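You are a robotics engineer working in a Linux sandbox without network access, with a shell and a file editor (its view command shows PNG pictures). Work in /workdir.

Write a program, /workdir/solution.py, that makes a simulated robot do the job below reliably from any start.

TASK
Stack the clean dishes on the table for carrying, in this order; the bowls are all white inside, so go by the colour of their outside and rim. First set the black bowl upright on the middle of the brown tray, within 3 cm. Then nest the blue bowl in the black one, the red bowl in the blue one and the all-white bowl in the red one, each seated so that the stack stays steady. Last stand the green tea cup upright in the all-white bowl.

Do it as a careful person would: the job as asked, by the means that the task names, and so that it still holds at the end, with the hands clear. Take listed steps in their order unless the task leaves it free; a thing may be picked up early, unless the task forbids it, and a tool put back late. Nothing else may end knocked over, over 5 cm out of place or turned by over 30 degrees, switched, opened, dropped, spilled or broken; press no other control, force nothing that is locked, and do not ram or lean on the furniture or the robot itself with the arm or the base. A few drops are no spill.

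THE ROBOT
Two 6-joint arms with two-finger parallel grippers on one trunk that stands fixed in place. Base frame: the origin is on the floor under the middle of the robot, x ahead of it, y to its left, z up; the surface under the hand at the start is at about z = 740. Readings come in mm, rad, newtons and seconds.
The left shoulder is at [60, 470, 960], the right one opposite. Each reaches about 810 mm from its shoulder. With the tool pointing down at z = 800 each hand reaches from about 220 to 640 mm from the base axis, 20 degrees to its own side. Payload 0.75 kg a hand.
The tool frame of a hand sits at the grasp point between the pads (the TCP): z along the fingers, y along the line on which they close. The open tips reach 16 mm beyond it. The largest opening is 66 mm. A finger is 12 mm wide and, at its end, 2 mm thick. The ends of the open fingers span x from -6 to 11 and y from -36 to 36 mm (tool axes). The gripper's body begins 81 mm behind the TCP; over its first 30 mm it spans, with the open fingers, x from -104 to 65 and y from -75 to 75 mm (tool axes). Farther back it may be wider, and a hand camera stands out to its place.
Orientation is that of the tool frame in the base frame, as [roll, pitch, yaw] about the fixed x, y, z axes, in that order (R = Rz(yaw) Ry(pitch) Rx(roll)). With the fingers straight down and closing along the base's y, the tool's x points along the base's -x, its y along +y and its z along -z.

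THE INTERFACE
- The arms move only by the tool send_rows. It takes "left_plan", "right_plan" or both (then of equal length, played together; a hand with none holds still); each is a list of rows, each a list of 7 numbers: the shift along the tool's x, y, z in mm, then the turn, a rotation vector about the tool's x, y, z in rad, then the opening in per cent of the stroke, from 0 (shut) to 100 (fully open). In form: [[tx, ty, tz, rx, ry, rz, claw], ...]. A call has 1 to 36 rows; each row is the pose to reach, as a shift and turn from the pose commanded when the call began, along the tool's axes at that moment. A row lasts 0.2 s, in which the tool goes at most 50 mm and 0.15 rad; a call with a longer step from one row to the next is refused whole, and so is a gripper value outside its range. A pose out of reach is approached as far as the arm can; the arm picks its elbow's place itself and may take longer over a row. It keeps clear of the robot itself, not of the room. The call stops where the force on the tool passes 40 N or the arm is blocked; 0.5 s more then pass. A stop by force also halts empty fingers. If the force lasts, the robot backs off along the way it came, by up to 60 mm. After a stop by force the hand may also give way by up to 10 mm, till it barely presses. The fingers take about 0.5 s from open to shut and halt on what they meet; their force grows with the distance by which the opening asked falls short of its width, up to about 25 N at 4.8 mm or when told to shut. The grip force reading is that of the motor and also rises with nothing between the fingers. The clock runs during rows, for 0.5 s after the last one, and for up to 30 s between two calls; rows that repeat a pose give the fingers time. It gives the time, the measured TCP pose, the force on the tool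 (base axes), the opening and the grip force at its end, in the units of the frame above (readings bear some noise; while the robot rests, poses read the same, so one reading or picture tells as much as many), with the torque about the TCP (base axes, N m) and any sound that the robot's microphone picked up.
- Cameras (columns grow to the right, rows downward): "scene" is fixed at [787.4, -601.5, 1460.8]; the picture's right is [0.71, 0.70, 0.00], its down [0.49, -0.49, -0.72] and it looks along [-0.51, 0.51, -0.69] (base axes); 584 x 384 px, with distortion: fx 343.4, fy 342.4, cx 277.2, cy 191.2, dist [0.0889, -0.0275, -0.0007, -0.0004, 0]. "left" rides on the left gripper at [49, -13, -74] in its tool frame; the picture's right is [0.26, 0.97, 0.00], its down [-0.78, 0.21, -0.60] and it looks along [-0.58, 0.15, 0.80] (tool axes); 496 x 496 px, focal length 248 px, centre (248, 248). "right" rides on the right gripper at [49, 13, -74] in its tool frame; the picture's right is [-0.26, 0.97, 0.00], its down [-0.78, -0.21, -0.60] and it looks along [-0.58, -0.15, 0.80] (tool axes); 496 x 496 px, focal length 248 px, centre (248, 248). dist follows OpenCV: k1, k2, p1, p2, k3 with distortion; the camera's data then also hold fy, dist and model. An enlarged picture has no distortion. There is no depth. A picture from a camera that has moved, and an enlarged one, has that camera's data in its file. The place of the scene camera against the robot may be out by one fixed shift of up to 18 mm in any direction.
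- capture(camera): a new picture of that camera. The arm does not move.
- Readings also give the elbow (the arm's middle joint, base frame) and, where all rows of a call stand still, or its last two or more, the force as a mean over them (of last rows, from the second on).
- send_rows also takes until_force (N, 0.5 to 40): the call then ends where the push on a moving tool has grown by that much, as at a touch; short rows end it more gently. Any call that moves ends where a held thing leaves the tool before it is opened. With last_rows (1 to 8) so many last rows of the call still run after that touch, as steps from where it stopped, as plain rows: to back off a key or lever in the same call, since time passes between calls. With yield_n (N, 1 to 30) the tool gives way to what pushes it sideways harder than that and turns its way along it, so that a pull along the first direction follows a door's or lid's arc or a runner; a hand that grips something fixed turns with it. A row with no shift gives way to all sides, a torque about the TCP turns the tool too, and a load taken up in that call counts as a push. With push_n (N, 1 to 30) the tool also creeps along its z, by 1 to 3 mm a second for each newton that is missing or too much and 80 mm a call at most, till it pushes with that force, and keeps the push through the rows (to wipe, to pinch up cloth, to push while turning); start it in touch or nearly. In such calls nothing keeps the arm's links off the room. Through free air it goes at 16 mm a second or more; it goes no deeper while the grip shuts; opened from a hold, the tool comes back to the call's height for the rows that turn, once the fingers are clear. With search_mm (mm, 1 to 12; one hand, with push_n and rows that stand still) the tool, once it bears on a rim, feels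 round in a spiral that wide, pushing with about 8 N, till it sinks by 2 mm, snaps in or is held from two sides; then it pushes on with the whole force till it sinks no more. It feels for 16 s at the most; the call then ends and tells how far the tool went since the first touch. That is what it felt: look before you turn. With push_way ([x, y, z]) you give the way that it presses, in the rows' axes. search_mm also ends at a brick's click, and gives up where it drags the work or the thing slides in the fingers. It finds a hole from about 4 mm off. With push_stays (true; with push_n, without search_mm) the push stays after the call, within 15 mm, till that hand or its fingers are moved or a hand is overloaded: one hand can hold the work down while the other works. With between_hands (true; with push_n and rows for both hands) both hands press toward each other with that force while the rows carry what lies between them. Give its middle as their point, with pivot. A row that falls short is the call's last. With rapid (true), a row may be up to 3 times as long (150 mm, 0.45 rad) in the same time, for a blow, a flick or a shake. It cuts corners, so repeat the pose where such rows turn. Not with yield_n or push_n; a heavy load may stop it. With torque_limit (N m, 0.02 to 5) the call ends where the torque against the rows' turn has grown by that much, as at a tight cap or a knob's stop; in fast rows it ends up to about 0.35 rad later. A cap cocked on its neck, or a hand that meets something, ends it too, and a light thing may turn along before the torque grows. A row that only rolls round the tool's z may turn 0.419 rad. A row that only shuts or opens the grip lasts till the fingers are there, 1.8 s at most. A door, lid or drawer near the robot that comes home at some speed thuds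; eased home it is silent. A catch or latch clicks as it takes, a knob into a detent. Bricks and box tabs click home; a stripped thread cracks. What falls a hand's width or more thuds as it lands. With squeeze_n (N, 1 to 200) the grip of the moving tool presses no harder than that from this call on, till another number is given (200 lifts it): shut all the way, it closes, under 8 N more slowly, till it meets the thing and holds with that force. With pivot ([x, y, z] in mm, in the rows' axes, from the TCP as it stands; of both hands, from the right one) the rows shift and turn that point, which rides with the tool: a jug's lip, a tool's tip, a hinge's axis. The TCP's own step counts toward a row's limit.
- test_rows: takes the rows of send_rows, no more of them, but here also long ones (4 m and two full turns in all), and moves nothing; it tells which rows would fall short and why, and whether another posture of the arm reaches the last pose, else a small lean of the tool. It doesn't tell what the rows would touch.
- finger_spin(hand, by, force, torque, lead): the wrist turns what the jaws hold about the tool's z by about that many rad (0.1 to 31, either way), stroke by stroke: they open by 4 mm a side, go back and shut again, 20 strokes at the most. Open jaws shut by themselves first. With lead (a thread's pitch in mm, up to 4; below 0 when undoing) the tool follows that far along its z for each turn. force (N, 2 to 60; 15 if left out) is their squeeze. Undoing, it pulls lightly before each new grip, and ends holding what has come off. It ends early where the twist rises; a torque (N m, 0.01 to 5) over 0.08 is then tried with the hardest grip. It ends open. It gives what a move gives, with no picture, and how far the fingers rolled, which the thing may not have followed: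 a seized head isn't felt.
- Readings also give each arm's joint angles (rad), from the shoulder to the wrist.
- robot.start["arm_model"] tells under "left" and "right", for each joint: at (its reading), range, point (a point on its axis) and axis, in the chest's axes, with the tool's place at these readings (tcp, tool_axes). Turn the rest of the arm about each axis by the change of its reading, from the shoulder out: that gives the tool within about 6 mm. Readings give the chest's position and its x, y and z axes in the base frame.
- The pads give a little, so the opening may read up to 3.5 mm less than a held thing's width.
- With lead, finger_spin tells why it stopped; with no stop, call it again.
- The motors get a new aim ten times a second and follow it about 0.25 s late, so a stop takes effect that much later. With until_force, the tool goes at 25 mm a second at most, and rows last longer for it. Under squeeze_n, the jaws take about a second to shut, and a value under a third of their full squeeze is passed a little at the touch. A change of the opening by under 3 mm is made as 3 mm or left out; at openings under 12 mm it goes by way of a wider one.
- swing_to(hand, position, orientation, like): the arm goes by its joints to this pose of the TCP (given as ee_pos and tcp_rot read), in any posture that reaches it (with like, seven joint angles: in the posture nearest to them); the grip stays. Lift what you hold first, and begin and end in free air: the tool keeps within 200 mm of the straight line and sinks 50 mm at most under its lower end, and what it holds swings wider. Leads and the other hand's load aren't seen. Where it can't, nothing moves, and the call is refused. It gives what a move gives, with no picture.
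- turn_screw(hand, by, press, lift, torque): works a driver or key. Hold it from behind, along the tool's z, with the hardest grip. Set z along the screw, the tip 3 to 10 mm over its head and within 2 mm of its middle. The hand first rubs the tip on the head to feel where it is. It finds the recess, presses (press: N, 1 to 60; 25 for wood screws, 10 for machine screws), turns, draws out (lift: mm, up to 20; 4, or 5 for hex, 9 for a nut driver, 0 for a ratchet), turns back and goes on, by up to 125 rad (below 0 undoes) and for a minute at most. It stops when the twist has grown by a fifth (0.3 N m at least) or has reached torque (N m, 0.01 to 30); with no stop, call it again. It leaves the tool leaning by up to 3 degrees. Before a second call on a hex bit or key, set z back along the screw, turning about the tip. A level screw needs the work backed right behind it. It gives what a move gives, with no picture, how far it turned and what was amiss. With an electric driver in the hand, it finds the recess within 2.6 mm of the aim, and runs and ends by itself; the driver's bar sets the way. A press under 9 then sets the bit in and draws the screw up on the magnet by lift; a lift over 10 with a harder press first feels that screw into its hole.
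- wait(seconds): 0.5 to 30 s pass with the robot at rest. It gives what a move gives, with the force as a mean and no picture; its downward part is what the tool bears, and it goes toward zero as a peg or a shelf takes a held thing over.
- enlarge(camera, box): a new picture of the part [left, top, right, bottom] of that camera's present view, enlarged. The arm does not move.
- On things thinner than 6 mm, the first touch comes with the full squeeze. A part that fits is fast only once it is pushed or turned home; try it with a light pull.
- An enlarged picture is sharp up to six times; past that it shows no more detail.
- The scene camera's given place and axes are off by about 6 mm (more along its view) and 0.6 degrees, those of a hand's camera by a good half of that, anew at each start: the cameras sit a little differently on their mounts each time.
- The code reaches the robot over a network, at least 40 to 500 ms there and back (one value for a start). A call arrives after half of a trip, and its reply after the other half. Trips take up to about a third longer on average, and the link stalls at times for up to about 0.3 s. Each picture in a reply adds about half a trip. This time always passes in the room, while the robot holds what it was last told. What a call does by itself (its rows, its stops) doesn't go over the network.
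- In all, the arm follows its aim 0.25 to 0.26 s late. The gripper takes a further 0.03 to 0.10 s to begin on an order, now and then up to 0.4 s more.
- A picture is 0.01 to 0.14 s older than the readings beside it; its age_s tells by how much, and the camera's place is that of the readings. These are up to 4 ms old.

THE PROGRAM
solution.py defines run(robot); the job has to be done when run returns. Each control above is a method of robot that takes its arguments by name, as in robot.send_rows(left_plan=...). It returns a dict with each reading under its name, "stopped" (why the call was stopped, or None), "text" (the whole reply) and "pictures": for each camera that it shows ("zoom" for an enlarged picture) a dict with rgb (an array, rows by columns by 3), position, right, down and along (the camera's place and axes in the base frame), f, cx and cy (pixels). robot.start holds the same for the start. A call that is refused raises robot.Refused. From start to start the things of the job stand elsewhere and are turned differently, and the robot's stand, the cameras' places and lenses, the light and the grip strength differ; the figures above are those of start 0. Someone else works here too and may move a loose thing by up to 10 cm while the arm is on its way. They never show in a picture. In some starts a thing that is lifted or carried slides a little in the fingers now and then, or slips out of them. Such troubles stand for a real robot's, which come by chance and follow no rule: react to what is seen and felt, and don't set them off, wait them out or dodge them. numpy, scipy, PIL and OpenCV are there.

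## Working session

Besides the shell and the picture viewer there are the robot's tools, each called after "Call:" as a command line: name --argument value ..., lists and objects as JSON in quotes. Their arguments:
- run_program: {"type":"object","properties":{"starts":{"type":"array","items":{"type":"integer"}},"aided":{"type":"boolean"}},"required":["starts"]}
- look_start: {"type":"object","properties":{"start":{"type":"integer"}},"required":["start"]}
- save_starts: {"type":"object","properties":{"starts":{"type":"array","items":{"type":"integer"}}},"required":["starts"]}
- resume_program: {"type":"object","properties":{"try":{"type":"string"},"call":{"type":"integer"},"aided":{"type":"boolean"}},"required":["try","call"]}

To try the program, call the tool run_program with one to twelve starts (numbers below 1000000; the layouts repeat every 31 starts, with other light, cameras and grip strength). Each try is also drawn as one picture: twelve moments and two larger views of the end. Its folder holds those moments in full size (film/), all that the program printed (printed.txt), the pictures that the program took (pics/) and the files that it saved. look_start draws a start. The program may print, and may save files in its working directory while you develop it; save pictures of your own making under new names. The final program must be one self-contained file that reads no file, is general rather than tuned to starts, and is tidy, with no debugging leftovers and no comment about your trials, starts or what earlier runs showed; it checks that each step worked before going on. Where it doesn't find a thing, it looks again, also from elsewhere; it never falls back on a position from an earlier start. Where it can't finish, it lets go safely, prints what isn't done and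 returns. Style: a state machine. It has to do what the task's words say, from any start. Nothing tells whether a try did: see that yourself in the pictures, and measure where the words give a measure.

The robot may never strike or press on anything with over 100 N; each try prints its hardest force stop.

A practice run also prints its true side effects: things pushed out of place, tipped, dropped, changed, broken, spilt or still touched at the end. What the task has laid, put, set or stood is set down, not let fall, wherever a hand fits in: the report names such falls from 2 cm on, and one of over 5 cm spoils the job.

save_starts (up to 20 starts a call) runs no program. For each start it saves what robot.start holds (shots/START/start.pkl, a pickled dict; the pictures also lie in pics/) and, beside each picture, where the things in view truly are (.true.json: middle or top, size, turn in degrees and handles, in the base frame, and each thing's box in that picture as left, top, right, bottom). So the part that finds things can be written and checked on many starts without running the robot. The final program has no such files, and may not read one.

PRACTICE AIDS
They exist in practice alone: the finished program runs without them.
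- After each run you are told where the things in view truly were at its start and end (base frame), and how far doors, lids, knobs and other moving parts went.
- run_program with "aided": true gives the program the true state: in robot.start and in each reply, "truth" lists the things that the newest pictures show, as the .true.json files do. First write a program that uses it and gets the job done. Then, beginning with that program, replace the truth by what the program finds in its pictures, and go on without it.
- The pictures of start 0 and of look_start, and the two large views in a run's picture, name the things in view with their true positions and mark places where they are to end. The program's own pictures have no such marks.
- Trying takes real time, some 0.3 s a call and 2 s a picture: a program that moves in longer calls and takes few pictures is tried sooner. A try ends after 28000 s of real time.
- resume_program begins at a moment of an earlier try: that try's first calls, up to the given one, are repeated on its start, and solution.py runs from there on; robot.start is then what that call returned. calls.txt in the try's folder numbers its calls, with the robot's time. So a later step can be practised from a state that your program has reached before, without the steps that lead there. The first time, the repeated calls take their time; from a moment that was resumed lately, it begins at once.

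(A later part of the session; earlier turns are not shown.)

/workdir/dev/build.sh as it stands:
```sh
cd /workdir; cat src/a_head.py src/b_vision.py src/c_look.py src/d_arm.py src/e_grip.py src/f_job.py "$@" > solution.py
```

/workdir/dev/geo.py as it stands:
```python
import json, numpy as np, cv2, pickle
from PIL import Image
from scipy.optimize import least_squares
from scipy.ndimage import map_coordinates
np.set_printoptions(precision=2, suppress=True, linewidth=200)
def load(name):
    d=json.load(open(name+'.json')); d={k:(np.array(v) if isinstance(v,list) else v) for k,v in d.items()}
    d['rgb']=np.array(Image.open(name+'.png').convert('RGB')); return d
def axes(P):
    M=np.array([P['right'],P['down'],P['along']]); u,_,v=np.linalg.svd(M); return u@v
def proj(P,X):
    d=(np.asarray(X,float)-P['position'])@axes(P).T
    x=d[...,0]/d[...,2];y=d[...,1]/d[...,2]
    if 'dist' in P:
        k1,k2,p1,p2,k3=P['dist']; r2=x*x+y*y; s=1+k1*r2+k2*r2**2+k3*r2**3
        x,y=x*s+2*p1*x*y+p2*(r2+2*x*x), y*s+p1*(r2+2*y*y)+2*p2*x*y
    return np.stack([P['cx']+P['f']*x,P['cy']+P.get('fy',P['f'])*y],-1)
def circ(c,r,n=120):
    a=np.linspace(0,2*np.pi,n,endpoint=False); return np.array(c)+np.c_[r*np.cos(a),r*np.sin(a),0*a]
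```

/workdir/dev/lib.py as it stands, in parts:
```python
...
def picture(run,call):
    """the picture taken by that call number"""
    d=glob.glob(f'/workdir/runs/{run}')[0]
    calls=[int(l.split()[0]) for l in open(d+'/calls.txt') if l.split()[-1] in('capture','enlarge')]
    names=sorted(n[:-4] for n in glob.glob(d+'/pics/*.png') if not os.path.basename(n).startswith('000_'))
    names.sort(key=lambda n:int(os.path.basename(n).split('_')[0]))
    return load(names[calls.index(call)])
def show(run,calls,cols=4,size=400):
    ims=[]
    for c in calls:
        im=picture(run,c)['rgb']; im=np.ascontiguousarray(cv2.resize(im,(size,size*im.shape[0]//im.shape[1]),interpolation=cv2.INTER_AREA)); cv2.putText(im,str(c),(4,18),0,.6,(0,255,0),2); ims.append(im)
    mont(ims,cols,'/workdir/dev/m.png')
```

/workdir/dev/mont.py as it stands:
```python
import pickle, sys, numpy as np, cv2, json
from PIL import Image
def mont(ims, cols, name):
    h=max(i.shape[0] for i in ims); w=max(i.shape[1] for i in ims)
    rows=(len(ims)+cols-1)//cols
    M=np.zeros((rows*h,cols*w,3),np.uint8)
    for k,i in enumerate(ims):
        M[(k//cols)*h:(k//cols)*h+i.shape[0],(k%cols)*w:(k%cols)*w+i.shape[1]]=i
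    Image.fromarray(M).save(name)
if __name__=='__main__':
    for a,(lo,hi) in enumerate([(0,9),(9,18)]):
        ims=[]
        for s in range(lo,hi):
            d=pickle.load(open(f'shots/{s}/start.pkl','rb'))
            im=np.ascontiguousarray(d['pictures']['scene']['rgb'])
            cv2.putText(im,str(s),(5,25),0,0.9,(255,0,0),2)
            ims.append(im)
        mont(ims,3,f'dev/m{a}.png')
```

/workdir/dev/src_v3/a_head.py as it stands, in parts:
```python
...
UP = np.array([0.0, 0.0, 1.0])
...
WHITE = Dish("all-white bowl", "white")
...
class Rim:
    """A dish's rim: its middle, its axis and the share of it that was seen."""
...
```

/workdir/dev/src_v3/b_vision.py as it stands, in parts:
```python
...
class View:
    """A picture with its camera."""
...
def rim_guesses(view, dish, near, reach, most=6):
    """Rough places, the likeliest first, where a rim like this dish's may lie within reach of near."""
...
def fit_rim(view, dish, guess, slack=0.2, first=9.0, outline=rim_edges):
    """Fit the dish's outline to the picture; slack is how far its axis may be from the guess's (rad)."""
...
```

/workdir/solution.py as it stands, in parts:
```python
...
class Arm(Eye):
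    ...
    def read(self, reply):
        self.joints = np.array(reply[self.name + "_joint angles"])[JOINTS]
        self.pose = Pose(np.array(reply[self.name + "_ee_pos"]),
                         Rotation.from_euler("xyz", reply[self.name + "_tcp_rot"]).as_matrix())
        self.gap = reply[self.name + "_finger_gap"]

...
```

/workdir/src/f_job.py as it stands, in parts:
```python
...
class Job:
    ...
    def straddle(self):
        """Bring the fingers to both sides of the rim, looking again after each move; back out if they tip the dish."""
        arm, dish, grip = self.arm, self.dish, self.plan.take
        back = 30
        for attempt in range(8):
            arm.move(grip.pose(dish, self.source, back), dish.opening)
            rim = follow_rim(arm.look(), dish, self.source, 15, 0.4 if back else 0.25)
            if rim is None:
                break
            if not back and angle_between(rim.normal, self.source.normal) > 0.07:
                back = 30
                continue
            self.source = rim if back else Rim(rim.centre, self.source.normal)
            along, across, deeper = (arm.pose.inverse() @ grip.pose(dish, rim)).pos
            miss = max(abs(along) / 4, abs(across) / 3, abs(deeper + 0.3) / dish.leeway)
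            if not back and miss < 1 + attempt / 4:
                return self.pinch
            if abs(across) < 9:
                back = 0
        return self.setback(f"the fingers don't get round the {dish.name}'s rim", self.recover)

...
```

Call:
run_program --starts '[97,128,131,134,135,136,137,138,139,140,141,142]' --aided true

```text
start 97: the program ran to its end; ended at 397 s after 233 calls; force stops 0; side effects: none; picture: runs/025_start97/film.png
truly, at the start (base frame, mm): rice bowl middle [315.0, 346.0, 771.0], turned -174.0 degrees; guest room tray middle [325.0, 47.0, 750.0], turned -93.0 degrees; rice bowl middle [310.0, -235.0, 771.0], turned -79.0 degrees; rice bowl middle [614.0, 279.0, 771.0], turned 131.0 degrees; rice bowl middle [492.0, -206.0, 771.0], turned -20.0 degrees; tea cup middle [576.0, 104.0, 778.0], turned -89.0 degrees
truly, at the end (base frame, mm): rice bowl middle [329.0, 43.0, 775.0], turned 67.0 degrees; guest room tray middle [325.0, 47.0, 750.0], turned -93.0 degrees; rice bowl middle [329.0, 43.0, 796.0], turned -128.0 degrees; rice bowl middle [329.0, 43.0, 818.0], turned 68.0 degrees; rice bowl middle [329.0, 42.0, 839.0], turned 47.0 degrees; tea cup middle [328.0, 43.0, 857.0], turned -180.0 degrees
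setback @140 white: the fingers don't get round the all-white bowl's rim
setback @191 green: the fingers don't get round the green tea cup's rim
Done: the four bowls are nested on the tray and the cup stands in the top one.

start 128: the program ran to its end; ended at 275 s after 202 calls; force stops 0; side effects: none; picture: runs/025_start128/film.png
truly, at the start (base frame, mm): rice bowl middle [315.0, 346.0, 771.0], turned -174.0 degrees; guest room tray middle [325.0, 47.0, 750.0], turned -93.0 degrees; rice bowl middle [310.0, -235.0, 771.0], turned -79.0 degrees; rice bowl middle [614.0, 279.0, 771.0], turned 131.0 degrees; rice bowl middle [492.0, -206.0, 771.0], turned -20.0 degrees; tea cup middle [576.0, 104.0, 778.0], turned -89.0 degrees
truly, at the end (base frame, mm): rice bowl middle [332.0, 42.0, 775.0], turned 69.0 degrees; guest room tray middle [325.0, 47.0, 750.0], turned -93.0 degrees; rice bowl middle [332.0, 42.0, 795.0], turned 7.0 degrees; rice bowl middle [332.0, 42.0, 816.0], turned 94.0 degrees; rice bowl middle [332.0, 42.0, 838.0], turned 45.0 degrees; tea cup middle [332.0, 41.0, 856.0], turned 179.0 degrees
Done: the four bowls are nested on the tray and the cup stands in the top one.

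start 131: the program ran to its end; ended at 350 s after 236 calls; force stops 0; side effects: none; picture: runs/025_start131/film.png
truly, at the start (base frame, mm): rice bowl middle [274.0, 271.0, 771.0], turned -172.0 degrees; guest room tray middle [296.0, -38.0, 750.0], turned 87.0 degrees; rice bowl middle [368.0, -284.0, 771.0], turned 56.0 degrees; rice bowl middle [485.0, 254.0, 771.0], turned 142.0 degrees; rice bowl middle [521.0, -291.0, 771.0], turned 176.0 degrees; tea cup middle [545.0, -82.0, 778.0], turned 143.0 degrees
truly, at the end (base frame, mm): rice bowl middle [299.0, -37.0, 775.0], turned 56.0 degrees; guest room tray middle [296.0, -38.0, 750.0], turned 87.0 degrees; rice bowl middle [300.0, -37.0, 794.0], turned 155.0 degrees; rice bowl middle [300.0, -37.0, 808.0], turned 47.0 degrees; rice bowl middle [299.0, -37.0, 821.0], turned -97.0 degrees; tea cup middle [299.0, -36.0, 839.0], turned -92.0 degrees
setback @183 green: a move was stopped (stopped in row 10 (right hand): the held thing left the tool; the commanded pose is now the measured one)
Done: the four bowls are nested on the tray and the cup stands in the top one.

start 134: the program ran to its end; ended at 306 s after 228 calls; force stops 0; side effects: none; picture: runs/025_start134/film.png
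truly, at the start (base frame, mm): rice bowl middle [298.0, 211.0, 771.0], turned -91.0 degrees; guest room tray middle [380.0, -72.0, 750.0], turned -2.0 degrees; rice bowl middle [399.0, -323.0, 771.0], turned -168.0 degrees; rice bowl middle [550.0, 196.0, 771.0], turned 132.0 degrees; rice bowl middle [627.0, -250.0, 771.0], turned 179.0 degrees; tea cup middle [628.0, -84.0, 778.0], turned 178.0 degrees
truly, at the end (base frame, mm): rice bowl middle [382.0, -75.0, 775.0], turned 170.0 degrees; guest room tray middle [380.0, -72.0, 750.0], turned -2.0 degrees; rice bowl middle [382.0, -75.0, 788.0], turned -46.0 degrees; rice bowl middle [382.0, -75.0, 801.0], turned 134.0 degrees; rice bowl middle [383.0, -75.0, 815.0], turned -154.0 degrees; tea cup middle [382.0, -74.0, 833.0], turned -119.0 degrees
setback @61 blue: the fingers don't get round the blue bowl's rim
Done: the four bowls are nested on the tray and the cup stands in the top one.

start 135: the program ran to its end; ended at 308 s after 201 calls; force stops 0; side effects: none; picture: runs/025_start135/film.png
truly, at the start (base frame, mm): rice bowl middle [309.0, 161.0, 771.0], turned -165.0 degrees; guest room tray middle [287.0, -72.0, 750.0], turned 89.0 degrees; rice bowl middle [295.0, -379.0, 771.0], turned 108.0 degrees; rice bowl middle [504.0, 96.0, 771.0], turned 33.0 degrees; rice bowl middle [500.0, -401.0, 771.0], turned -174.0 degrees; tea cup middle [508.0, -204.0, 778.0], turned -127.0 degrees; drink can middle [670.0, 100.0, 801.0], turned -60.0 degrees
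truly, at the end (base frame, mm): rice bowl middle [285.0, -74.0, 775.0], turned -125.0 degrees; guest room tray middle [287.0, -72.0, 750.0], turned 89.0 degrees; rice bowl middle [285.0, -74.0, 793.0], turned -119.0 degrees; rice bowl middle [285.0, -75.0, 814.0], turned 13.0 degrees; rice bowl middle [285.0, -74.0, 834.0], turned -69.0 degrees; tea cup middle [284.0, -73.0, 852.0], turned -98.0 degrees
Done: the four bowls are nested on the tray and the cup stands in the top one.

start 136: the program ran to its end; ended at 398 s after 257 calls; force stops 0; side effects: none; picture: runs/025_start136/film.png
truly, at the start (base frame, mm): rice bowl middle [300.0, 219.0, 771.0], turned 77.0 degrees; guest room tray middle [314.0, -38.0, 750.0], turned -82.0 degrees; rice bowl middle [313.0, -323.0, 771.0], turned 26.0 degrees; rice bowl middle [541.0, 119.0, 771.0], turned -172.0 degrees; rice bowl middle [571.0, -281.0, 771.0], turned 90.0 degrees; tea cup middle [590.0, -154.0, 778.0], turned 71.0 degrees; desk bell middle [726.0, -310.0, 771.0], turned -90.0 degrees; drink can middle [720.0, 150.0, 801.0], turned -60.0 degrees
truly, at the end (base frame, mm): rice bowl middle [327.0, -52.0, 775.0], turned -2.0 degrees; guest room tray middle [314.0, -38.0, 750.0], turned -82.0 degrees; rice bowl middle [327.0, -52.0, 792.0], turned 146.0 degrees; rice bowl middle [327.0, -53.0, 813.0], turned 160.0 degrees; rice bowl middle [327.0, -52.0, 835.0], turned 109.0 degrees; tea cup middle [326.0, -54.0, 853.0], turned -137.0 degrees
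setback @13 black: the fingers don't get round the black bowl's rim
setback @197 green: a move was stopped (stopped in row 7 (right hand): the held thing left the tool; the commanded pose is now the measured one)
Done: the four bowls are nested on the tray and the cup stands in the top one.

start 137: the program ran to its end; ended at 264 s after 201 calls; force stops 0; side effects: none; picture: runs/025_start137/film.png
truly, at the start (base frame, mm): rice bowl middle [285.0, 187.0, 771.0], turned -166.0 degrees; guest room tray middle [303.0, -50.0, 750.0], turned -90.0 degrees; rice bowl middle [322.0, -330.0, 771.0], turned -178.0 degrees; rice bowl middle [494.0, 163.0, 771.0], turned -177.0 degrees; rice bowl middle [498.0, -252.0, 771.0], turned 179.0 degrees; tea cup middle [539.0, 45.0, 778.0], turned -168.0 degrees
truly, at the end (base frame, mm): rice bowl middle [313.0, -47.0, 775.0], turned 63.0 degrees; guest room tray middle [303.0, -50.0, 750.0], turned -90.0 degrees; rice bowl middle [313.0, -46.0, 796.0], turned -63.0 degrees; rice bowl middle [314.0, -47.0, 818.0], turned 135.0 degrees; rice bowl middle [313.0, -47.0, 840.0], turned -94.0 degrees; tea cup middle [313.0, -48.0, 858.0], turned 127.0 degrees
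Done: the four bowls are nested on the tray and the cup stands in the top one.

start 138: the program ran to its end; ended at 308 s after 201 calls; force stops 0; side effects: none; picture: runs/025_start138/film.png
truly, at the start (base frame, mm): rice bowl middle [373.0, 331.0, 771.0], turned 6.0 degrees; guest room tray middle [320.0, 100.0, 750.0], turned -90.0 degrees; rice bowl middle [299.0, -197.0, 771.0], turned 1.0 degrees; rice bowl middle [543.0, 323.0, 771.0], turned 30.0 degrees; rice bowl middle [496.0, -161.0, 771.0], turned -37.0 degrees; tea cup middle [563.0, 48.0, 778.0], turned -94.0 degrees
truly, at the end (base frame, mm): rice bowl middle [324.0, 99.0, 775.0], turned -80.0 degrees; guest room tray middle [320.0, 100.0, 750.0], turned -90.0 degrees; rice bowl middle [325.0, 99.0, 796.0], turned 118.0 degrees; rice bowl middle [325.0, 99.0, 817.0], turned 20.0 degrees; rice bowl middle [324.0, 99.0, 830.0], turned 20.0 degrees; tea cup middle [324.0, 97.0, 848.0], turned -162.0 degrees
Done: the four bowls are nested on the tray and the cup stands in the top one.

start 139: the program ran to its end; ended at 288 s after 211 calls; force stops 0; side effects: none; picture: runs/025_start139/film.png
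truly, at the start (base frame, mm): rice bowl middle [277.0, 264.0, 771.0], turned -133.0 degrees; guest room tray middle [313.0, 14.0, 750.0], turned -173.0 degrees; rice bowl middle [251.0, -226.0, 771.0], turned 7.0 degrees; rice bowl middle [430.0, 235.0, 771.0], turned -3.0 degrees; rice bowl middle [490.0, -217.0, 771.0], turned -71.0 degrees; tea cup middle [530.0, 62.0, 778.0], turned 11.0 degrees
truly, at the end (base frame, mm): rice bowl middle [315.0, 14.0, 775.0], turned -50.0 degrees; guest room tray middle [314.0, 13.0, 750.0], turned -173.0 degrees; rice bowl middle [315.0, 14.0, 796.0], turned -69.0 degrees; rice bowl middle [315.0, 14.0, 818.0], turned -82.0 degrees; rice bowl middle [315.0, 14.0, 831.0], turned 26.0 degrees; tea cup middle [313.0, 13.0, 849.0], turned -78.0 degrees
Done: the four bowls are nested on the tray and the cup stands in the top one.

start 140: the program ran to its end; ended at 275 s after 210 calls; force stops 0; side effects: none; picture: runs/025_start140/film.png
truly, at the start (base frame, mm): rice bowl middle [310.0, 156.0, 771.0], turned -4.0 degrees; guest room tray middle [305.0, -100.0, 750.0], turned -90.0 degrees; rice bowl middle [304.0, -345.0, 771.0], turned -95.0 degrees; rice bowl middle [548.0, 110.0, 771.0], turned 41.0 degrees; rice bowl middle [557.0, -337.0, 771.0], turned -140.0 degrees; tea cup middle [543.0, -71.0, 778.0], turned -105.0 degrees; drink can middle [720.0, 100.0, 801.0], turned -60.0 degrees
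truly, at the end (base frame, mm): rice bowl middle [312.0, -102.0, 775.0], turned 49.0 degrees; guest room tray middle [305.0, -100.0, 750.0], turned -90.0 degrees; rice bowl middle [312.0, -101.0, 795.0], turned 24.0 degrees; rice bowl middle [312.0, -101.0, 809.0], turned 24.0 degrees; rice bowl middle [312.0, -102.0, 830.0], turned -36.0 degrees; tea cup middle [312.0, -101.0, 848.0], turned -116.0 degrees
Done: the four bowls are nested on the tray and the cup stands in the top one.

start 141: the program ran to its end; ended at 353 s after 212 calls; force stops 0; side effects: none; picture: runs/025_start141/film.png
truly, at the start (base frame, mm): rice bowl middle [322.0, 329.0, 771.0], turned -40.0 degrees; guest room tray middle [358.0, 36.0, 750.0], turned -4.0 degrees; rice bowl middle [341.0, -188.0, 771.0], turned -140.0 degrees; rice bowl middle [519.0, 309.0, 771.0], turned 38.0 degrees; rice bowl middle [583.0, -187.0, 771.0], turned -15.0 degrees; tea cup middle [626.0, 131.0, 778.0], turned -135.0 degrees
truly, at the end (base frame, mm): rice bowl middle [359.0, 31.0, 775.0], turned 38.0 degrees; guest room tray middle [358.0, 35.0, 750.0], turned -4.0 degrees; rice bowl middle [359.0, 31.0, 788.0], turned -70.0 degrees; rice bowl middle [359.0, 31.0, 801.0], turned -70.0 degrees; rice bowl middle [359.0, 31.0, 823.0], turned 15.0 degrees; tea cup middle [358.0, 30.0, 841.0], turned 140.0 degrees
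setback @13 black: the fingers don't get round the black bowl's rim
Done: the four bowls are nested on the tray and the cup stands in the top one.

start 142: the program ran to its end; ended at 295 s after 216 calls; force stops 0; side effects: none; picture: runs/025_start142/film.png
truly, at the start (base frame, mm): rice bowl middle [264.0, 390.0, 771.0], turned 32.0 degrees; guest room tray middle [323.0, 100.0, 750.0], turned -90.0 degrees; rice bowl middle [276.0, -182.0, 771.0], turned -150.0 degrees; rice bowl middle [480.0, 383.0, 771.0], turned 148.0 degrees; rice bowl middle [522.0, -32.0, 771.0], turned -105.0 degrees; tea cup middle [622.0, 118.0, 778.0], turned 153.0 degrees
truly, at the end (base frame, mm): rice bowl middle [328.0, 93.0, 775.0], turned -26.0 degrees; guest room tray middle [325.0, 99.0, 750.0], turned -90.0 degrees; rice bowl middle [328.0, 93.0, 788.0], turned 154.0 degrees; rice bowl middle [328.0, 93.0, 808.0], turned 163.0 degrees; rice bowl middle [328.0, 93.0, 821.0], turned -89.0 degrees; tea cup middle [329.0, 92.0, 839.0], turned -166.0 degrees
setback @13 black: the fingers don't get round the black bowl's rim
Done: the four bowls are nested on the tray and the cup stands in the top one.
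```

```bash
cd /workdir && sed -n 1,75p runs/025_start136/trace.txt | cut -c1-200; echo ......; grep -n -B3 -A22 "held thing left" runs/025_start136/trace.txt | cut -c1-200 | head -60
```

```text
offsets [array([-0.2,  1.6,  3.4]), array([-1.2, -2.5,  2.1])]
SURVEY #0 t0
   #4 find_dishes white [ 568. -290.  807.] d[-3.  6. -8.] n0.6 s0.86  TRUE [ 571 -281  771]t0y90
   #5 find_dishes red [541. 108. 804.] d[ -3.  14. -11.] n0.4 s0.90  TRUE [541 119 771]t0y-172
   #6 find_dishes blue [ 311. -331.  809.] d[-3.  2. -7.] n0.4 s0.94  TRUE [ 313 -323  771]t0y26
   #7 find_dishes black [302. 210. 804.] d[ -7.  17. -11.] n0.4 s0.88  TRUE [300 219 771]t0y77
   #8 find_dishes green [ 587. -162.  820.] d[ -3.  10. -10.] n0.7 s0.94  TRUE [ 590 -154  778]t0y71
CHOOSE #9 t9
    black left az 73/116 f-1 p0.00 c0.3 tray [313.4 -46.6 760. ] cans [array([720., 136., 862.])] shift [ 0.   0.  -5.1]
REACH #9 t9
   #11 reach black [298. 218. 801.] d[-4.  8.  2.] n1.7 s0.96  TRUE [300 219 771]t0y77
STRADDLE #11 t20
   #13 straddle black NONE  TRUE 
   SETBACK the fingers don't get round the black bowl's rim
RECOVER #13 t23
SURVEY #15 t28
   #18 find_dishes white [ 568. -290.  802.] d[ -3.   9. -14.] n0.6 s0.86  TRUE [ 571 -281  771]t0y90
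   #19 find_dishes red [541. 108. 799.] d[ -5.  19. -16.] n0.3 s0.90  TRUE [541 119 771]t0y-172
   #20 find_dishes blue [ 311. -331.  804.] d[ -8.   8. -12.] n0.3 s0.94  TRUE [ 313 -323  771]t0y26
   #21 find_dishes black [387. 209. 800.] d[ -9.  22. -16.] n0.4 s0.88  TRUE [384 220 771]t0y78
   #22 find_dishes green [ 587. -163.  815.] d[ -4.  13. -14.] n0.9 s0.96  TRUE [ 590 -154  778]t0y71
CHOOSE #23 t32
    black left az 201/116 f1 p0.00 c0.2 tray [313.4 -46.6 760. ] cans [array([720., 136., 862.])] shift [ 0.   0.  -5.1]
REACH #23 t32
   #25 reach black [384. 216. 799.] d[-3.  7. -0.] n0.7 s0.92  TRUE [384 220 771]t0y78
STRADDLE #25 t41
   #27 straddle black [385. 216. 798.] d[ 1.  1. -1.] n0.7 s0.81 togo [ 0.8  1.7 32.1] TRUE [384 220 771]t0y78
   #29 straddle black [385. 217. 798.] d[ 0.  0. -0.] n0.7 s0.78 togo [-2.  -1.1 -0.2] TRUE [384 220 771]t0y78
PINCH #29 t47
   F [-0.8  0.   6.1] gap 3.3 z 801.0
LIFT #30 t49
   #32 feel_dish black [380. 218. 815.] d[-1. -0. -0.] n1.1 s0.67 gap 3.3 bite 11.4 [ 2.8 50.3 18.8] [  0.1  15.9 -55. ] TRUE [379 221 787]t1y79
CARRY #32 t51
   #34 feel_dish black [307. -38. 876.] d[ 0. -0. -0.] n1.4 s0.63 gap 3.3 bite 11.1 [ 2.9 50.3 19.1] [  0.   16.1 -55. ] TRUE [311 -35 849]t2y-7
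AIM #34 t58
   #37 sight black [311. -45. 880.] d[2. 1. 3.] n1.5 s0.80 above 74.7 aside [-2.1  1.8] tilt 1.5 F [-8.4 17.5 -3. ] TRUE [311 -35 849]t2y-7
LOWER #37 t58
   #39 sight black [317. -50. 841.] d[ 2. -3.  2.] n0.6 s0.81 above 35.9 aside [ 4.  -3.9] tilt 0.6 F [ 0.7 -4.1  4. ] TRUE [318 -43 811]t0y-7
   #41 sight black [317. -49. 818.] d[ 1. -2.  2.] n0.3 s0.82 above 13.0 aside [ 3.4 -2.6] tilt 0.3 F [ 1.6 -1.9  4.3] TRUE [318 -41 788]t1y-7
SET_DOWN #41 t65
   #49 sight black [316. -52. 804.] d[ 1. -2. -1.] n1.2 s0.81 above -0.6 aside [ 2.8 -5.4] tilt 1.2 F [ 0.8 -0.1 -3.4] TRUE [318 -45 775]t1y-7
   F [ 0.8 -0.1 -3.4] gap 3.3 z 805.0
RELEASE #49 t75
SURVEY #53 t87
   #55 find_dishes white [ 568. -290.  802.] d[ -3.   9. -14.] n0.6 s0.86  TRUE [ 571 -281  771]t0y90
   #56 find_dishes red [541. 108. 799.] d[ -5.  19. -16.] n0.4 s0.88  TRUE [541 119 771]t0y-172
   #57 find_dishes blue [ 311. -331.  804.] d[ -8.   8. -12.] n0.3 s0.94  TRUE [ 313 -323  771]t0y26
   #58 find_dishes black [317. -53. 804.] d[ -8.  13. -11.] n0.3 s0.88  TRUE [318 -46 775]t0y-7
   #59 find_dishes green [ 587. -163.  815.] d[ -4.  13. -14.] n0.9 s0.96  TRUE [ 590 -154  778]t0y71
CHOOSE #60 t87
    black left az 201/116 f1 p0.00 c0.2 tray [313.4 -46.6 760. ] cans [array([720., 136., 862.])] shift [ 0.   0.  -5.1]
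SURVEY #60 t87
   #62 find_dishes white [ 568. -290.  802.] d[ -3.   9. -14.] n0.6 s0.86  TRUE [ 571 -281  771]t0y90
   #63 find_dishes red [541. 108. 800.] d[ -5.  19. -16.] n0.4 s0.90  TRUE [541 119 771]t0y-172
   #64 find_dishes blue [ 311. -331.  804.] d[ -8.   7. -12.] n0.3 s0.94  TRUE [ 313 -323  771]t0y26
   #65 find_dishes green [ 587. -162.  815.] d[ -4.  13. -15.] n0.9 s0.97  TRUE [ 590 -154  778]t0y71
   #67 stack_fault black [319. -56. 807.] d[ 1. -2.  2.] n0.6 s0.81  TRUE [318 -46 775]t0y-7
CHOOSE #67 t87
    blue right az -241/-122 f-1 p0.00 c0.6 tray [313.4 -46.6 760. ] cans [array([720., 136., 862.])] shift [ 0.   0.  -5.1]
WATCH #67 t87
   #70 find_stack black [316. -51. 807.] d[ 1. -2. -2.] n2.2 s0.90  TRUE [318 -46 775]t0y-7
REACH #70 t102
   #72 reach blue [ 329. -334.  810.] d[17. -3.  6.] n5.4 s0.92  TRUE [ 313 -323  771]t0y26
STRADDLE #72 t107
   #74 straddle blue [ 324. -325.  806.] d[-4.  9. -4.] n4.7 s0.77 togo [-4.6 10.3 28.8] TRUE [ 313 -323  771]t0y26
   #76 straddle blue [ 324. -325.  806.] d[-0.  0. -0.] n4.8 s0.75 togo [ 0.8  0.3 30.3] TRUE [ 313 -323  771]t0y26
   #78 straddle blue [ 322. -322.  805.] d[-2.  3. -1.] n4.5 s0.74 togo [-2.3  3.9 -1.5] TRUE [ 313 -323  771]t0y26
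PINCH #78 t114
   F [-2.7 -1.9  5.2] gap 3.3 z 803.4
LIFT #79 t117
   #81 feel_dish blue [ 323. -323.  827.] d[ 2. -0.  1.] n4.1 s0.60 gap 3.3 bite 12.5 [  0.3 -50.   17.4] [ -0.5 -15.8 -55.1] TRUE [ 313 -323  794]t1y28
CARRY #81 t118
   #83 feel_dish blue [311. -50. 897.] d[-0.  0. -0.] n5.2 s0.63 gap 3.3 bite 12.8 [  0.2 -50.1  17.5] [ -0.6 -16.2 -54.9] TRUE [308 -48 873]t3y148 [318 -46 775]t0y-7
AIM #83 t127
   #85 sight blue [301. -50. 905.] d[-13.   0.   5.] n4.3 s0.90 above 81.4 aside [-11.6  -0.3] tilt 2.1 F [ -5.8 -10.3  -0.6] TRUE [308 -48 873]t3y148 [318 -46 775]t0y-7
......
163-LIFT #194 t296
164-   #196 feel_dish green [ 589. -151.  828.] d[-3.  1. -1.] n6.9 s0.62 gap 3.9 bite 19.6 [  2.4 -30.8  -1.2] [  8.8  -5.6 -56.3] TRUE [ 586 -152  793]t2y78
165-CARRY #196 t298
166:   !! stopped 197 stopped in row 7 (right hand): the held thing left the tool; the commanded pose is now the measured one | 
167:   SETBACK a move was stopped (stopped in row 7 (right hand): the held thing left the tool; the commanded pose is now the measured one)
168-RECOVER #197 t301
169-SURVEY #199 t306
170-   #211 stack_fault white [320. -53. 864.] d[ 0.  0. -2.] n1.4 s0.89  TRUE [322 -48 835]t1y110 [322 -48 813]t1y161
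171-SEARCH #211 t314
172-   #213 lying green at [ 565. -129.  800.] ['[ 494. -277.  775.] n[-65. -76.   5.] s0.00'] 0.4s TRUE [ 521 -239  771]t87y128
173-CHOOSE #213 t314
174-    green right az -276/-122 f-1 p0.75 c5.1 tray [313.4 -46.6 760. ] cans [array([720., 136., 862.])] shift [ 0.   0.  -5.1]
175-WATCH #213 t314
176-   #216 find_stack white [319. -52. 867.] d[ 1. -1. -2.] n3.3 s0.92  TRUE [322 -48 835]t1y110 [322 -48 813]t1y161
177-REACH #216 t326
178-   #219 reach green [ 467. -257.  765.] d[-27.  20. -10.] n83.2 s0.94  TRUE [ 521 -239  771]t87y128
179-STRADDLE #219 t334
180-   #221 straddle green [ 478. -253.  768.] d[10.  4.  3.] n83.4 s0.73 togo [-19.5   2.8  28.6] TRUE [ 521 -239  771]t87y128
181-   #223 straddle green [ 480. -253.  768.] d[ 3.  1. -0.] n79.9 s0.56 togo [-6.2  0.1  2.2] TRUE [ 521 -239  771]t87y128
182-   #225 straddle green [ 485. -254.  769.] d[ 4. -1.  1.] n78.4 s0.57 togo [-5.1 -1.  -1.4] TRUE [ 523 -239  772]t86y128
183-   #227 straddle green [ 482. -258.  768.] d[ 2. -5. -0.] n82.5 s0.75 togo [-5.1 -1.5 22.7] TRUE [ 523 -239  771]t87y133
184-   #229 straddle green [ 484. -257.  768.] d[ 2.  1. -0.] n79.4 s0.58 togo [-6.6 -1.   0.4] TRUE [ 523 -239  771]t87y133
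185-PINCH #229 t347
186-   F [-2.3 -0.5  3.9] gap 6.9 z 797.5
187-LIFT #230 t349
188-   #232 feel_dish green [ 482. -258.  846.] d[-2. -1.  6.] n80.1 s0.55 gap 6.9 bite 13.6 [  3.8 -27.5  -2. ] [ 38.3  -1.5 -42.6] TRUE [ 521 -236  847]t83y120
189-CARRY #232 t352
```

```bash
cd /workdir && for s in 97 134 141 142; do echo == $s; grep -B6 -A0 "SETBACK" runs/025_start$s/trace.txt | cut -c1-170; done; cd dev; sed -i "s#runs/0\[12\]\*/lags#runs/'+sys.argv[1]+'*/lags#" t41.py; python t41.py 025 | head -9
```

```text
== 97
WATCH #133 t215
   #136 find_stack red [326.  47. 843.] d[ 1. -1. -2.] n1.9 s0.88  TRUE [329  43 818]t1y68 [329  44 796]t1y-128
REACH #136 t223
   #138 reach white [ 488. -224.  799.] d[ 20. -25.  -2.] n1.7 s0.78  TRUE [ 492 -206  771]t0y-20
STRADDLE #138 t228
   #140 straddle white NONE  TRUE [ 492 -206  771]t0y-20
   SETBACK the fingers don't get round the all-white bowl's rim
--
WATCH #184 t304
   #187 find_stack white [323.  24. 853.] d[ 0.  1. -2.] n2.5 s0.93  TRUE [329  43 840]t1y47 [329  43 818]t1y67
REACH #187 t312
   #189 reach green [575. 107. 815.] d[24. -4.  2.] n3.4 s0.95  TRUE [576 104 778]t0y-89
STRADDLE #189 t318
   #191 straddle green NONE  TRUE [560  48 778]t0y-90
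   SETBACK the fingers don't get round the green tea cup's rim
== 134
WATCH #54 t58
   #57 find_stack black [370. -67. 795.] d[ 1. -2. -3.] n1.9 s0.89  TRUE [379 -75 775]t0y173
REACH #57 t69
   #59 reach blue [ 422. -317.  815.] d[ 19. -13.  14.] n6.9 s0.87  TRUE [ 399 -323  771]t0y-168
STRADDLE #59 t72
   #61 straddle blue NONE  TRUE [ 492 -330  771]t0y-169
   SETBACK the fingers don't get round the blue bowl's rim
== 141
CHOOSE #9 t10
    black left az 243/125 f1 p0.00 c0.6 tray [356.7  47.3 760. ] cans [array([720., 296., 862.])] shift [0.  0.  1.1]
REACH #9 t10
   #11 reach black [319. 316. 797.] d[ -5. -22.  -4.] n2.4 s0.96  TRUE [322 329 771]t0y-40
STRADDLE #11 t20
   #13 straddle black NONE  TRUE [272 266 771]t0y-40
   SETBACK the fingers don't get round the black bowl's rim
== 142
CHOOSE #9 t9
    black left az 280/176 f1 p0.00 c1.1 tray [323.5 108.  760. ] cans [array([720., 296., 862.])] shift [  0.    0.  -16.6]
REACH #9 t9
   #11 reach black [272. 388. 799.] d[10. -9. -4.] n1.2 s0.88  TRUE [264 390 771]t0y32
STRADDLE #11 t18
   #13 straddle black NONE  TRUE [337 341 771]t0y35
   SETBACK the fingers don't get round the black bowl's rim
732
0 400 323 miss p50/90/99 [2.65 5.11 8.  ] z [-5.91 -3.41 -0.12  2.09  4.21]
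400 480 219 miss p50/90/99 [ 2.71  6.58 11.61] z [-7.76 -3.24 -0.05  3.94  9.26]
480 540 137 miss p50/90/99 [ 3.03  7.07 11.4 ] z [-8.25 -3.31  0.39  5.47  9.62]
540 620 53 miss p50/90/99 [ 2.88  8.33 13.55] z [-7.   -3.35 -0.1   6.51 13.03]
0 1 283 mean 1.1 sd within 3.1 -> 3.0 coef [ 0.98 -2.76 -0.28] const -2.0+-2.9 lever [-0.14  0.35]
0 -1 212 mean -1.5 sd within 2.8 -> 2.6 coef [-0.38  2.85 -2.48] const 0.0+-1.8 lever [-0.23  0.59]
1 1 345 mean 12.4 sd within 4.6 -> 3.6 coef [ 4.03 -5.45 -0.32] const 30.1+-2.5 lever [2.68 5.79]
1 -1 342 mean -21.0 sd within 10.4 -> 3.6 coef [-0.97 -7.53 -0.76] const 8.8+-2.4 lever [2.63 5.43]
```

```bash
cd /workdir && sed -n '76,100p;189,230p' runs/025_start136/trace.txt | cut -c1-200; cat dev/lib.py; grep -n "def pic" -A12 dev/reg.py; sed -n '/SETBACK the fingers don.t get round the all/,+22p' runs/025_start97/trace.txt | cut -c1-170
```

```text
LOWER #85 t127
   #87 sight blue [318. -56. 850.] d[ 4. -4.  1.] n2.9 s0.90 above 25.8 aside [ 4.1 -6. ] tilt 0.8 F [0.2 2.5 4.6] TRUE [323 -53 817]t1y147 [318 -46 775]t0y-7
   #89 sight blue [316. -51. 836.] d[ 1. -1.  0.] n2.0 s0.90 above 12.0 aside [ 1.1 -0.9] tilt 0.2 F [0.5 0.1 4.5] TRUE [320 -48 803]t0y147 [318 -46 775]t0y-7
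SET_DOWN #89 t133
   #95 sight blue [318. -52. 826.] d[ 1. -1. -0.] n2.9 s0.89 above 1.7 aside [ 3.2 -1.7] tilt 0.7 F [ 1.7  3.2 -3.2] TRUE [322 -48 794]t1y147 [321 -48 775]t0y-3
   F [ 1.7  3.2 -3.2] gap 3.3 z 819.9
RELEASE #95 t140
CHECK #99 t152
   #100 check blue [318. -52. 825.] d[ 3. -1.  1.] n2.4 s0.94 above 1.1 aside [ 3.  -1.2] tilt 0.2 F [ 3.7 11.9  1.6] TRUE [322 -48 792]t0y147 [321 -48 775]t0y-3
SURVEY #100 t152
   #103 find_dishes white [ 568. -290.  802.] d[ -3.   9. -14.] n0.6 s0.86  TRUE [ 571 -281  771]t0y90
   #104 find_dishes red [541. 108. 799.] d[ -5.  19. -16.] n0.4 s0.90  TRUE [541 119 771]t0y-172
   #105 find_dishes green [ 587. -162.  815.] d[ -4.  13. -15.] n0.8 s0.97  TRUE [ 590 -154  778]t0y71
   #107 stack_fault blue [323. -59. 825.] d[ 4. -3.  2.] n0.9 s0.78  TRUE [322 -48 792]t0y147 [321 -48 775]t0y-3
CHOOSE #107 t155
    red left az 143/116 f1 p0.00 c0.0 tray [313.4 -46.6 760. ] cans [array([720., 136., 862.])] shift [ 0.   0.  -5.1]
WATCH #107 t155
   #110 find_stack blue [327. -66. 806.] d[-0. -1.  1.] n3.5 s0.93  TRUE [322 -48 792]t0y147 [321 -48 775]t0y-3
REACH #110 t163
   #112 reach red [539. 115. 800.] d[-2.  7.  1.] n0.7 s0.90  TRUE [541 119 771]t0y-172
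STRADDLE #112 t169
   #114 straddle red [539. 116. 799.] d[ 0.  1. -1.] n0.6 s0.79 togo [-1.6 -0.6 32.4] TRUE [541 119 771]t0y-172
   #116 straddle red [539. 116. 798.] d[ 0.  0. -1.] n0.6 s0.69 togo [ 1.9 -1.  -0.7] TRUE [541 119 771]t0y-172
PINCH #116 t174
   F [-5.  2.  4.] gap 5.1 z 801.4
CARRY #232 t352
   #235 feel_dish green [305. -52. 967.] d[ 3. -0. -3.] n2.2 s0.66 gap 6.0 bite 9.6 [  3.4 -28.9   2.3] [ 36.6   0.5 -44.1] TRUE [294 -53 921]t3y-134 [322 -48 835]t1y110
AIM #235 t365
   #237 sight green [289. -54. 962.] d[-10.  -2.  -6.] n2.7 s0.69 above 71.5 aside [-23.8  -2.1] tilt 5.4 F [0.3 1.4 3.8] TRUE [294 -53 921]t3y-134 [322 -48 835]t1y110
LOWER #237 t365
   #239 sight green NONE  TRUE [328 -57 878]t3y-134 [322 -48 835]t1y110
   #241 sight green NONE  TRUE [329 -56 865]t2y-134 [322 -48 835]t1y110
SET_DOWN #241 t372
   #248 sight green NONE  TRUE [327 -54 853]t3y-134 [327 -52 835]t2y109
   F [ 3.3  4.  -2.2] gap 6.0 z 897.9
RELEASE #248 t380
CHECK #252 t392
   #253 check green [323. -58. 892.] d[ 6. -6.  1.] n3.9 s0.99 above 0.2 aside [ 5.6 -6.3] tilt 0.6 F [ 3.5 11.4  4.1] TRUE [326 -54 853]t1y-137 [327 -52 835]t1y109
SURVEY #253 t392
   #257 stack_fault green [323. -57. 887.] d[ 3. -4. -3.] n2.1 s1.00  TRUE [326 -54 853]t1y-137 [327 -52 835]t1y109
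REPORT #257 t396
END ['bowl[327 -52 775]t0y-2', 'tray[314 -38 750]t0y-82', 'bowl[327 -52 792]t0y146', 'bowl[327 -53 813]t1y160', 'bowl[327 -52 835]t1y109', ' cup[326 -54 853]t1y-137']
import sys, os
sys.path.insert(0,'/workdir/dev')
from geo import load
from mont import mont
from PIL import Image
import pickle, json, glob
for f in ('a_head','b_vision','c_look','d_arm','e_grip'):
    exec(compile(open(f'/workdir/src/{f}.py').read(),f,'exec'))
np.set_printoptions(precision=2, suppress=True, linewidth=200)
def draw(view,dish,rim,im=None,col=(0,255,0)):
    im=np.ascontiguousarray(view.rgb.astype(np.uint8)) if im is None else im
    for p in view.project(rim.centre+dish.edge*spokes(rim.normal,72)): cv2.circle(im,tuple(int(round(x)) for x in p),1,col,-1)
    return im
def picture(run,call):
    """the picture taken by that call number"""
    d=glob.glob(f'/workdir/runs/{run}')[0]
    calls=[int(l.split()[0]) for l in open(d+'/calls.txt') if l.split()[-1] in('capture','enlarge')]
    names=sorted(n[:-4] for n in glob.glob(d+'/pics/*.png') if not os.path.basename(n).startswith('000_'))
    names.sort(key=lambda n:int(os.path.basename(n).split('_')[0]))
    return load(names[calls.index(call)])
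def show(run,calls,cols=4,size=400):
    ims=[]
    for c in calls:
        im=picture(run,c)['rgb']; im=np.ascontiguousarray(cv2.resize(im,(size,size*im.shape[0]//im.shape[1]),interpolation=cv2.INTER_AREA)); cv2.putText(im,str(c),(4,18),0,.6,(0,255,0),2); ims.append(im)
    mont(ims,cols,'/workdir/dev/m.png')
6:def pic(run,call):
7-    if run not in _idx:
8-        d='/workdir/runs/'+run
9-        calls=[int(l.split()[0]) for l in open(d+'/calls.txt') if l.split()[-1] in('capture','enlarge')]
10-        names=sorted((n[:-4] for n in glob.glob(d+'/pics/*.png') if not os.path.basename(n).startswith('000_')),key=lambda n:int(os.path.basename(n).split('_')[0]))
11-        _idx[run]=dict(zip(calls,names))
12-    return load(_idx[run][call])
13-def vec(s): return np.array([float(x) for x in s.split()])
14-def cases(pattern=('013','014','018','019')):
15-    out=[]
16-    for d in sorted(glob.glob('/workdir/runs/*/trace.txt')):
17-        run=d.split('/')[-2]
18-        if not run.startswith(pattern): continue
   SETBACK the fingers don't get round the all-white bowl's rim
RECOVER #140 t232
SURVEY #142 t238
   #146 find_dishes white [ 468. -200.  801.] d[-12.   1. -14.] n0.3 s0.88  TRUE [ 492 -206  771]t0y-20
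   #147 find_dishes green [551. 111. 812.] d[-13.   8. -18.] n0.2 s0.81  TRUE [576 104 778]t0y-89
   #149 stack_fault red [309.  49. 850.] d[-1.  0.  0.] n0.6 s0.88  TRUE [329  43 818]t1y68 [329  44 796]t1y-128
CHOOSE #149 t245
    white right az -176/-116 f-1 p0.00 c0.2 tray [302.1  53.2 760. ] cans [array([744., 240., 862.])] shift [ 0.   0.  -0.4]
WATCH #149 t245
   #152 find_stack red [326.  47. 843.] d[ 1. -1. -2.] n1.9 s0.88  TRUE [329  43 818]t1y68 [329  44 796]t1y-128
REACH #152 t253
   #154 reach white [ 490. -225.  796.] d[ 21. -25.  -5.] n1.8 s0.81  TRUE [ 492 -206  771]t0y-20
STRADDLE #154 t258
   #156 straddle white [ 494. -219.  796.] d[4. 6. 0.] n1.9 s0.69 togo [-5.  -5.7 32.8] TRUE [ 492 -206  771]t0y-20
   #158 straddle white [ 494. -218.  796.] d[1. 1. 0.] n1.9 s0.56 togo [-1.7 -2.2  0.8] TRUE [ 492 -206  771]t0y-20
PINCH #158 t264
   F [-5.9 -4.9  6.9] gap 3.2 z 802.9
LIFT #159 t267
   #161 feel_dish white [ 492. -210.  815.] d[-4.  8. -1.] n4.4 s0.61 gap 3.2 bite 10.7 [ -4.9 -50.5  20.4] [ -3.3 -16.3 -54.8] TRUE [ 490 -200  789]t4y-12
CARRY #161 t269
   #163 feel_dish white [317.  49. 941.] d[ 0.  0. -0.] n2.8 s0.56 gap 3.2 bite 10.8 [ -4.9 -50.5  20.6] [ -3.2 -16.6 -54.7] TRUE [311  59 916]t2y48 [329  43 818]t1y68
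AIM #163 t275
   #165 sight white [306.  63. 942.] d[-7. 18.  8.] n1.8 s0.80 above 81.7 aside [-16.6  18.1] tilt 1.2 F [-11.1 -19.9  -5.4] TRUE [311  60 916]t2y48 [329  43 818]t1y68
```

```bash
cd /workdir/dev && cat > t42.py <<'E'
from lib import *
show('025_start97',[138,140,154,156],4,420)
p=picture('025_start97',140); v=View(p)
near=Rim(np.array([488.,-224,799]),UP)
print([ (g.centre) for g in rim_guesses(v,WHITE,near,15,4)])
for g in [near]+rim_guesses(v,WHITE,near,15,4):
    r=fit_rim(v,WHITE,g); print(r and (r.centre,np.degrees(r.tilt),r.seen))
E
python t42.py
```

```text
[array([ 487.41, -221.27,  804.61])]
(array([ 485.43, -223.05,  805.93]), np.float64(1.1982421465998847), 0.3819444444444444)
(array([ 485.38, -223.12,  805.94]), np.float64(1.2524502202310404), 0.3402777777777778)
```

View /workdir/dev/m.png

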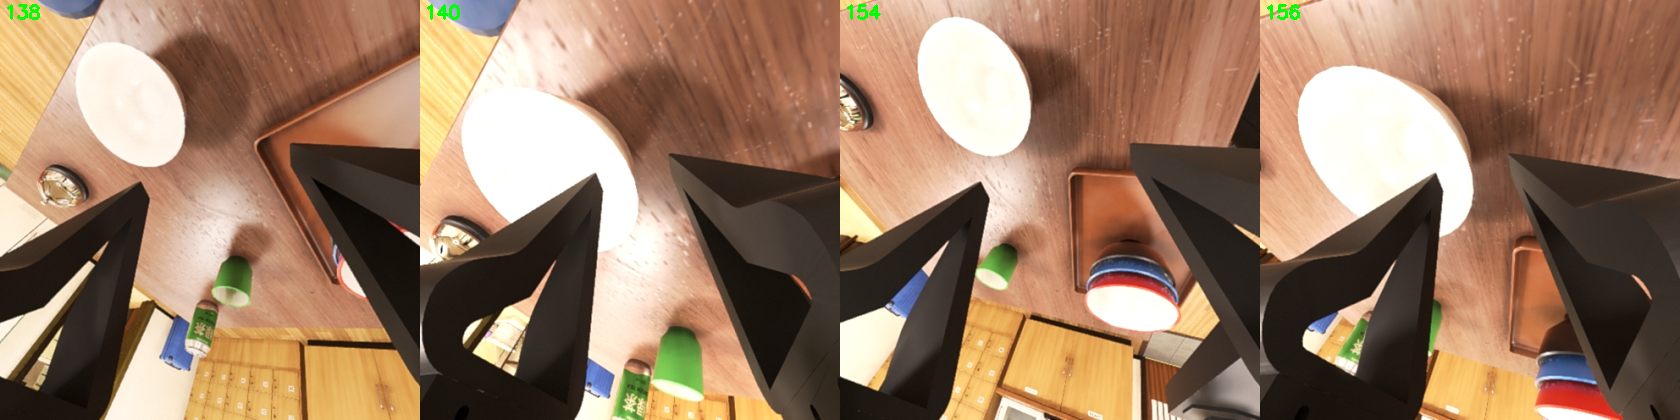

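```bash
cd /workdir && sed -i 's/self.source, 15, 0.4 if back else 0.25)/self.source, 15, 0.33 if back else 0.25)/' src/f_job.py && sh dev/build.sh && cat > dev/lint.py <<'E'
import ast,re,collections
s=open('/workdir/solution.py').read(); t=ast.parse(s)
words=collections.Counter(re.findall(r'[A-Za-z_]\w*',re.sub(r'(?s)""".*?"""|#[^\n]*','',s)))
names=set()
for n in ast.walk(t):
    if isinstance(n,(ast.FunctionDef,ast.ClassDef)): names.add(n.name)
    if isinstance(n,ast.Name) and isinstance(n.ctx,ast.Store): names.add(n.id)
    if isinstance(n,ast.Attribute) and isinstance(n.ctx,ast.Store): names.add(n.attr)
    if isinstance(n,ast.alias): names.add(n.asname or n.name)
print('once',[n for n in names if words[n]<2])
for f in ast.walk(t):
    if isinstance(f,ast.FunctionDef):
        used={n.id for n in ast.walk(f) if isinstance(n,ast.Name) and isinstance(n.ctx,ast.Load)}
        st={n.id for n in ast.walk(f) if isinstance(n,ast.Name) and isinstance(n.ctx,ast.Store)}|{a.arg for a in f.args.args}
        u=st-used-{'_','self'}
        if u: print(f.name,u)
for i,l in enumerate(s.split('\n'),1):
    if len(l)>120: print(i,len(l),l.strip()[:150])
print(len(s.split('\n')))
E
python dev/lint.py
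```

```text
once ['__matmul__', 'turned']
body_edges {'dish'}
view {'picture'}
pose {'dish'}
440 125 score = (np.roll(ends, long, 0) + np.roll(ends, -long, 0) + np.roll(sides, short, 1) + np.roll(sides, -short, 1)) / 4
575 126 return [cup_on_side(view.onto(cup.centre - CUP.height / 2 * cup.normal, TABLE_Z + CUP.outer), azimuth_of(cup.normal))]
744 122 self.tool = chest @ Pose(np.array(model["tcp"]), Rotation.from_matrix(np.array(model["tool_axes"]).T).as_matrix())
777 123 """What the commands need beside the lags in that posture: the shoulder gives more, the farther the hand is out."""
883 126 rose, fell = (driven & (last_way > 0)) | (lag > self.lag_rising), (driven & (last_way < 0)) | (lag < self.lag_falling)
908 129 rows = sum(max(length(b.pos - a.pos) / 32, length(turn_vector(b.rot @ a.rot.T)) / 0.1) for a, b in zip(poses, poses[1:]))
1026 128 ways = (arm.posture(fingers_down(at_height(point + distance * out, FREE_HEIGHT + 30), -out)) for distance in (170, 110))
1117 122 return min(((grip, take_cost(arm, grip, dish, source, obstacles, tried)) for grip in grips), key=lambda pair: pair[1])
1309 124 return self.cans + [Obstacle(rim.centre + dish.outer * np.sin(rim.tilt) * UP, dish.outer) for dish, rim in standing]
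1337 127 if self.tray and dish in self.loose and apart(self.loose[dish].centre, self.seat().centre) < 80 + dish.outer]
1723
```

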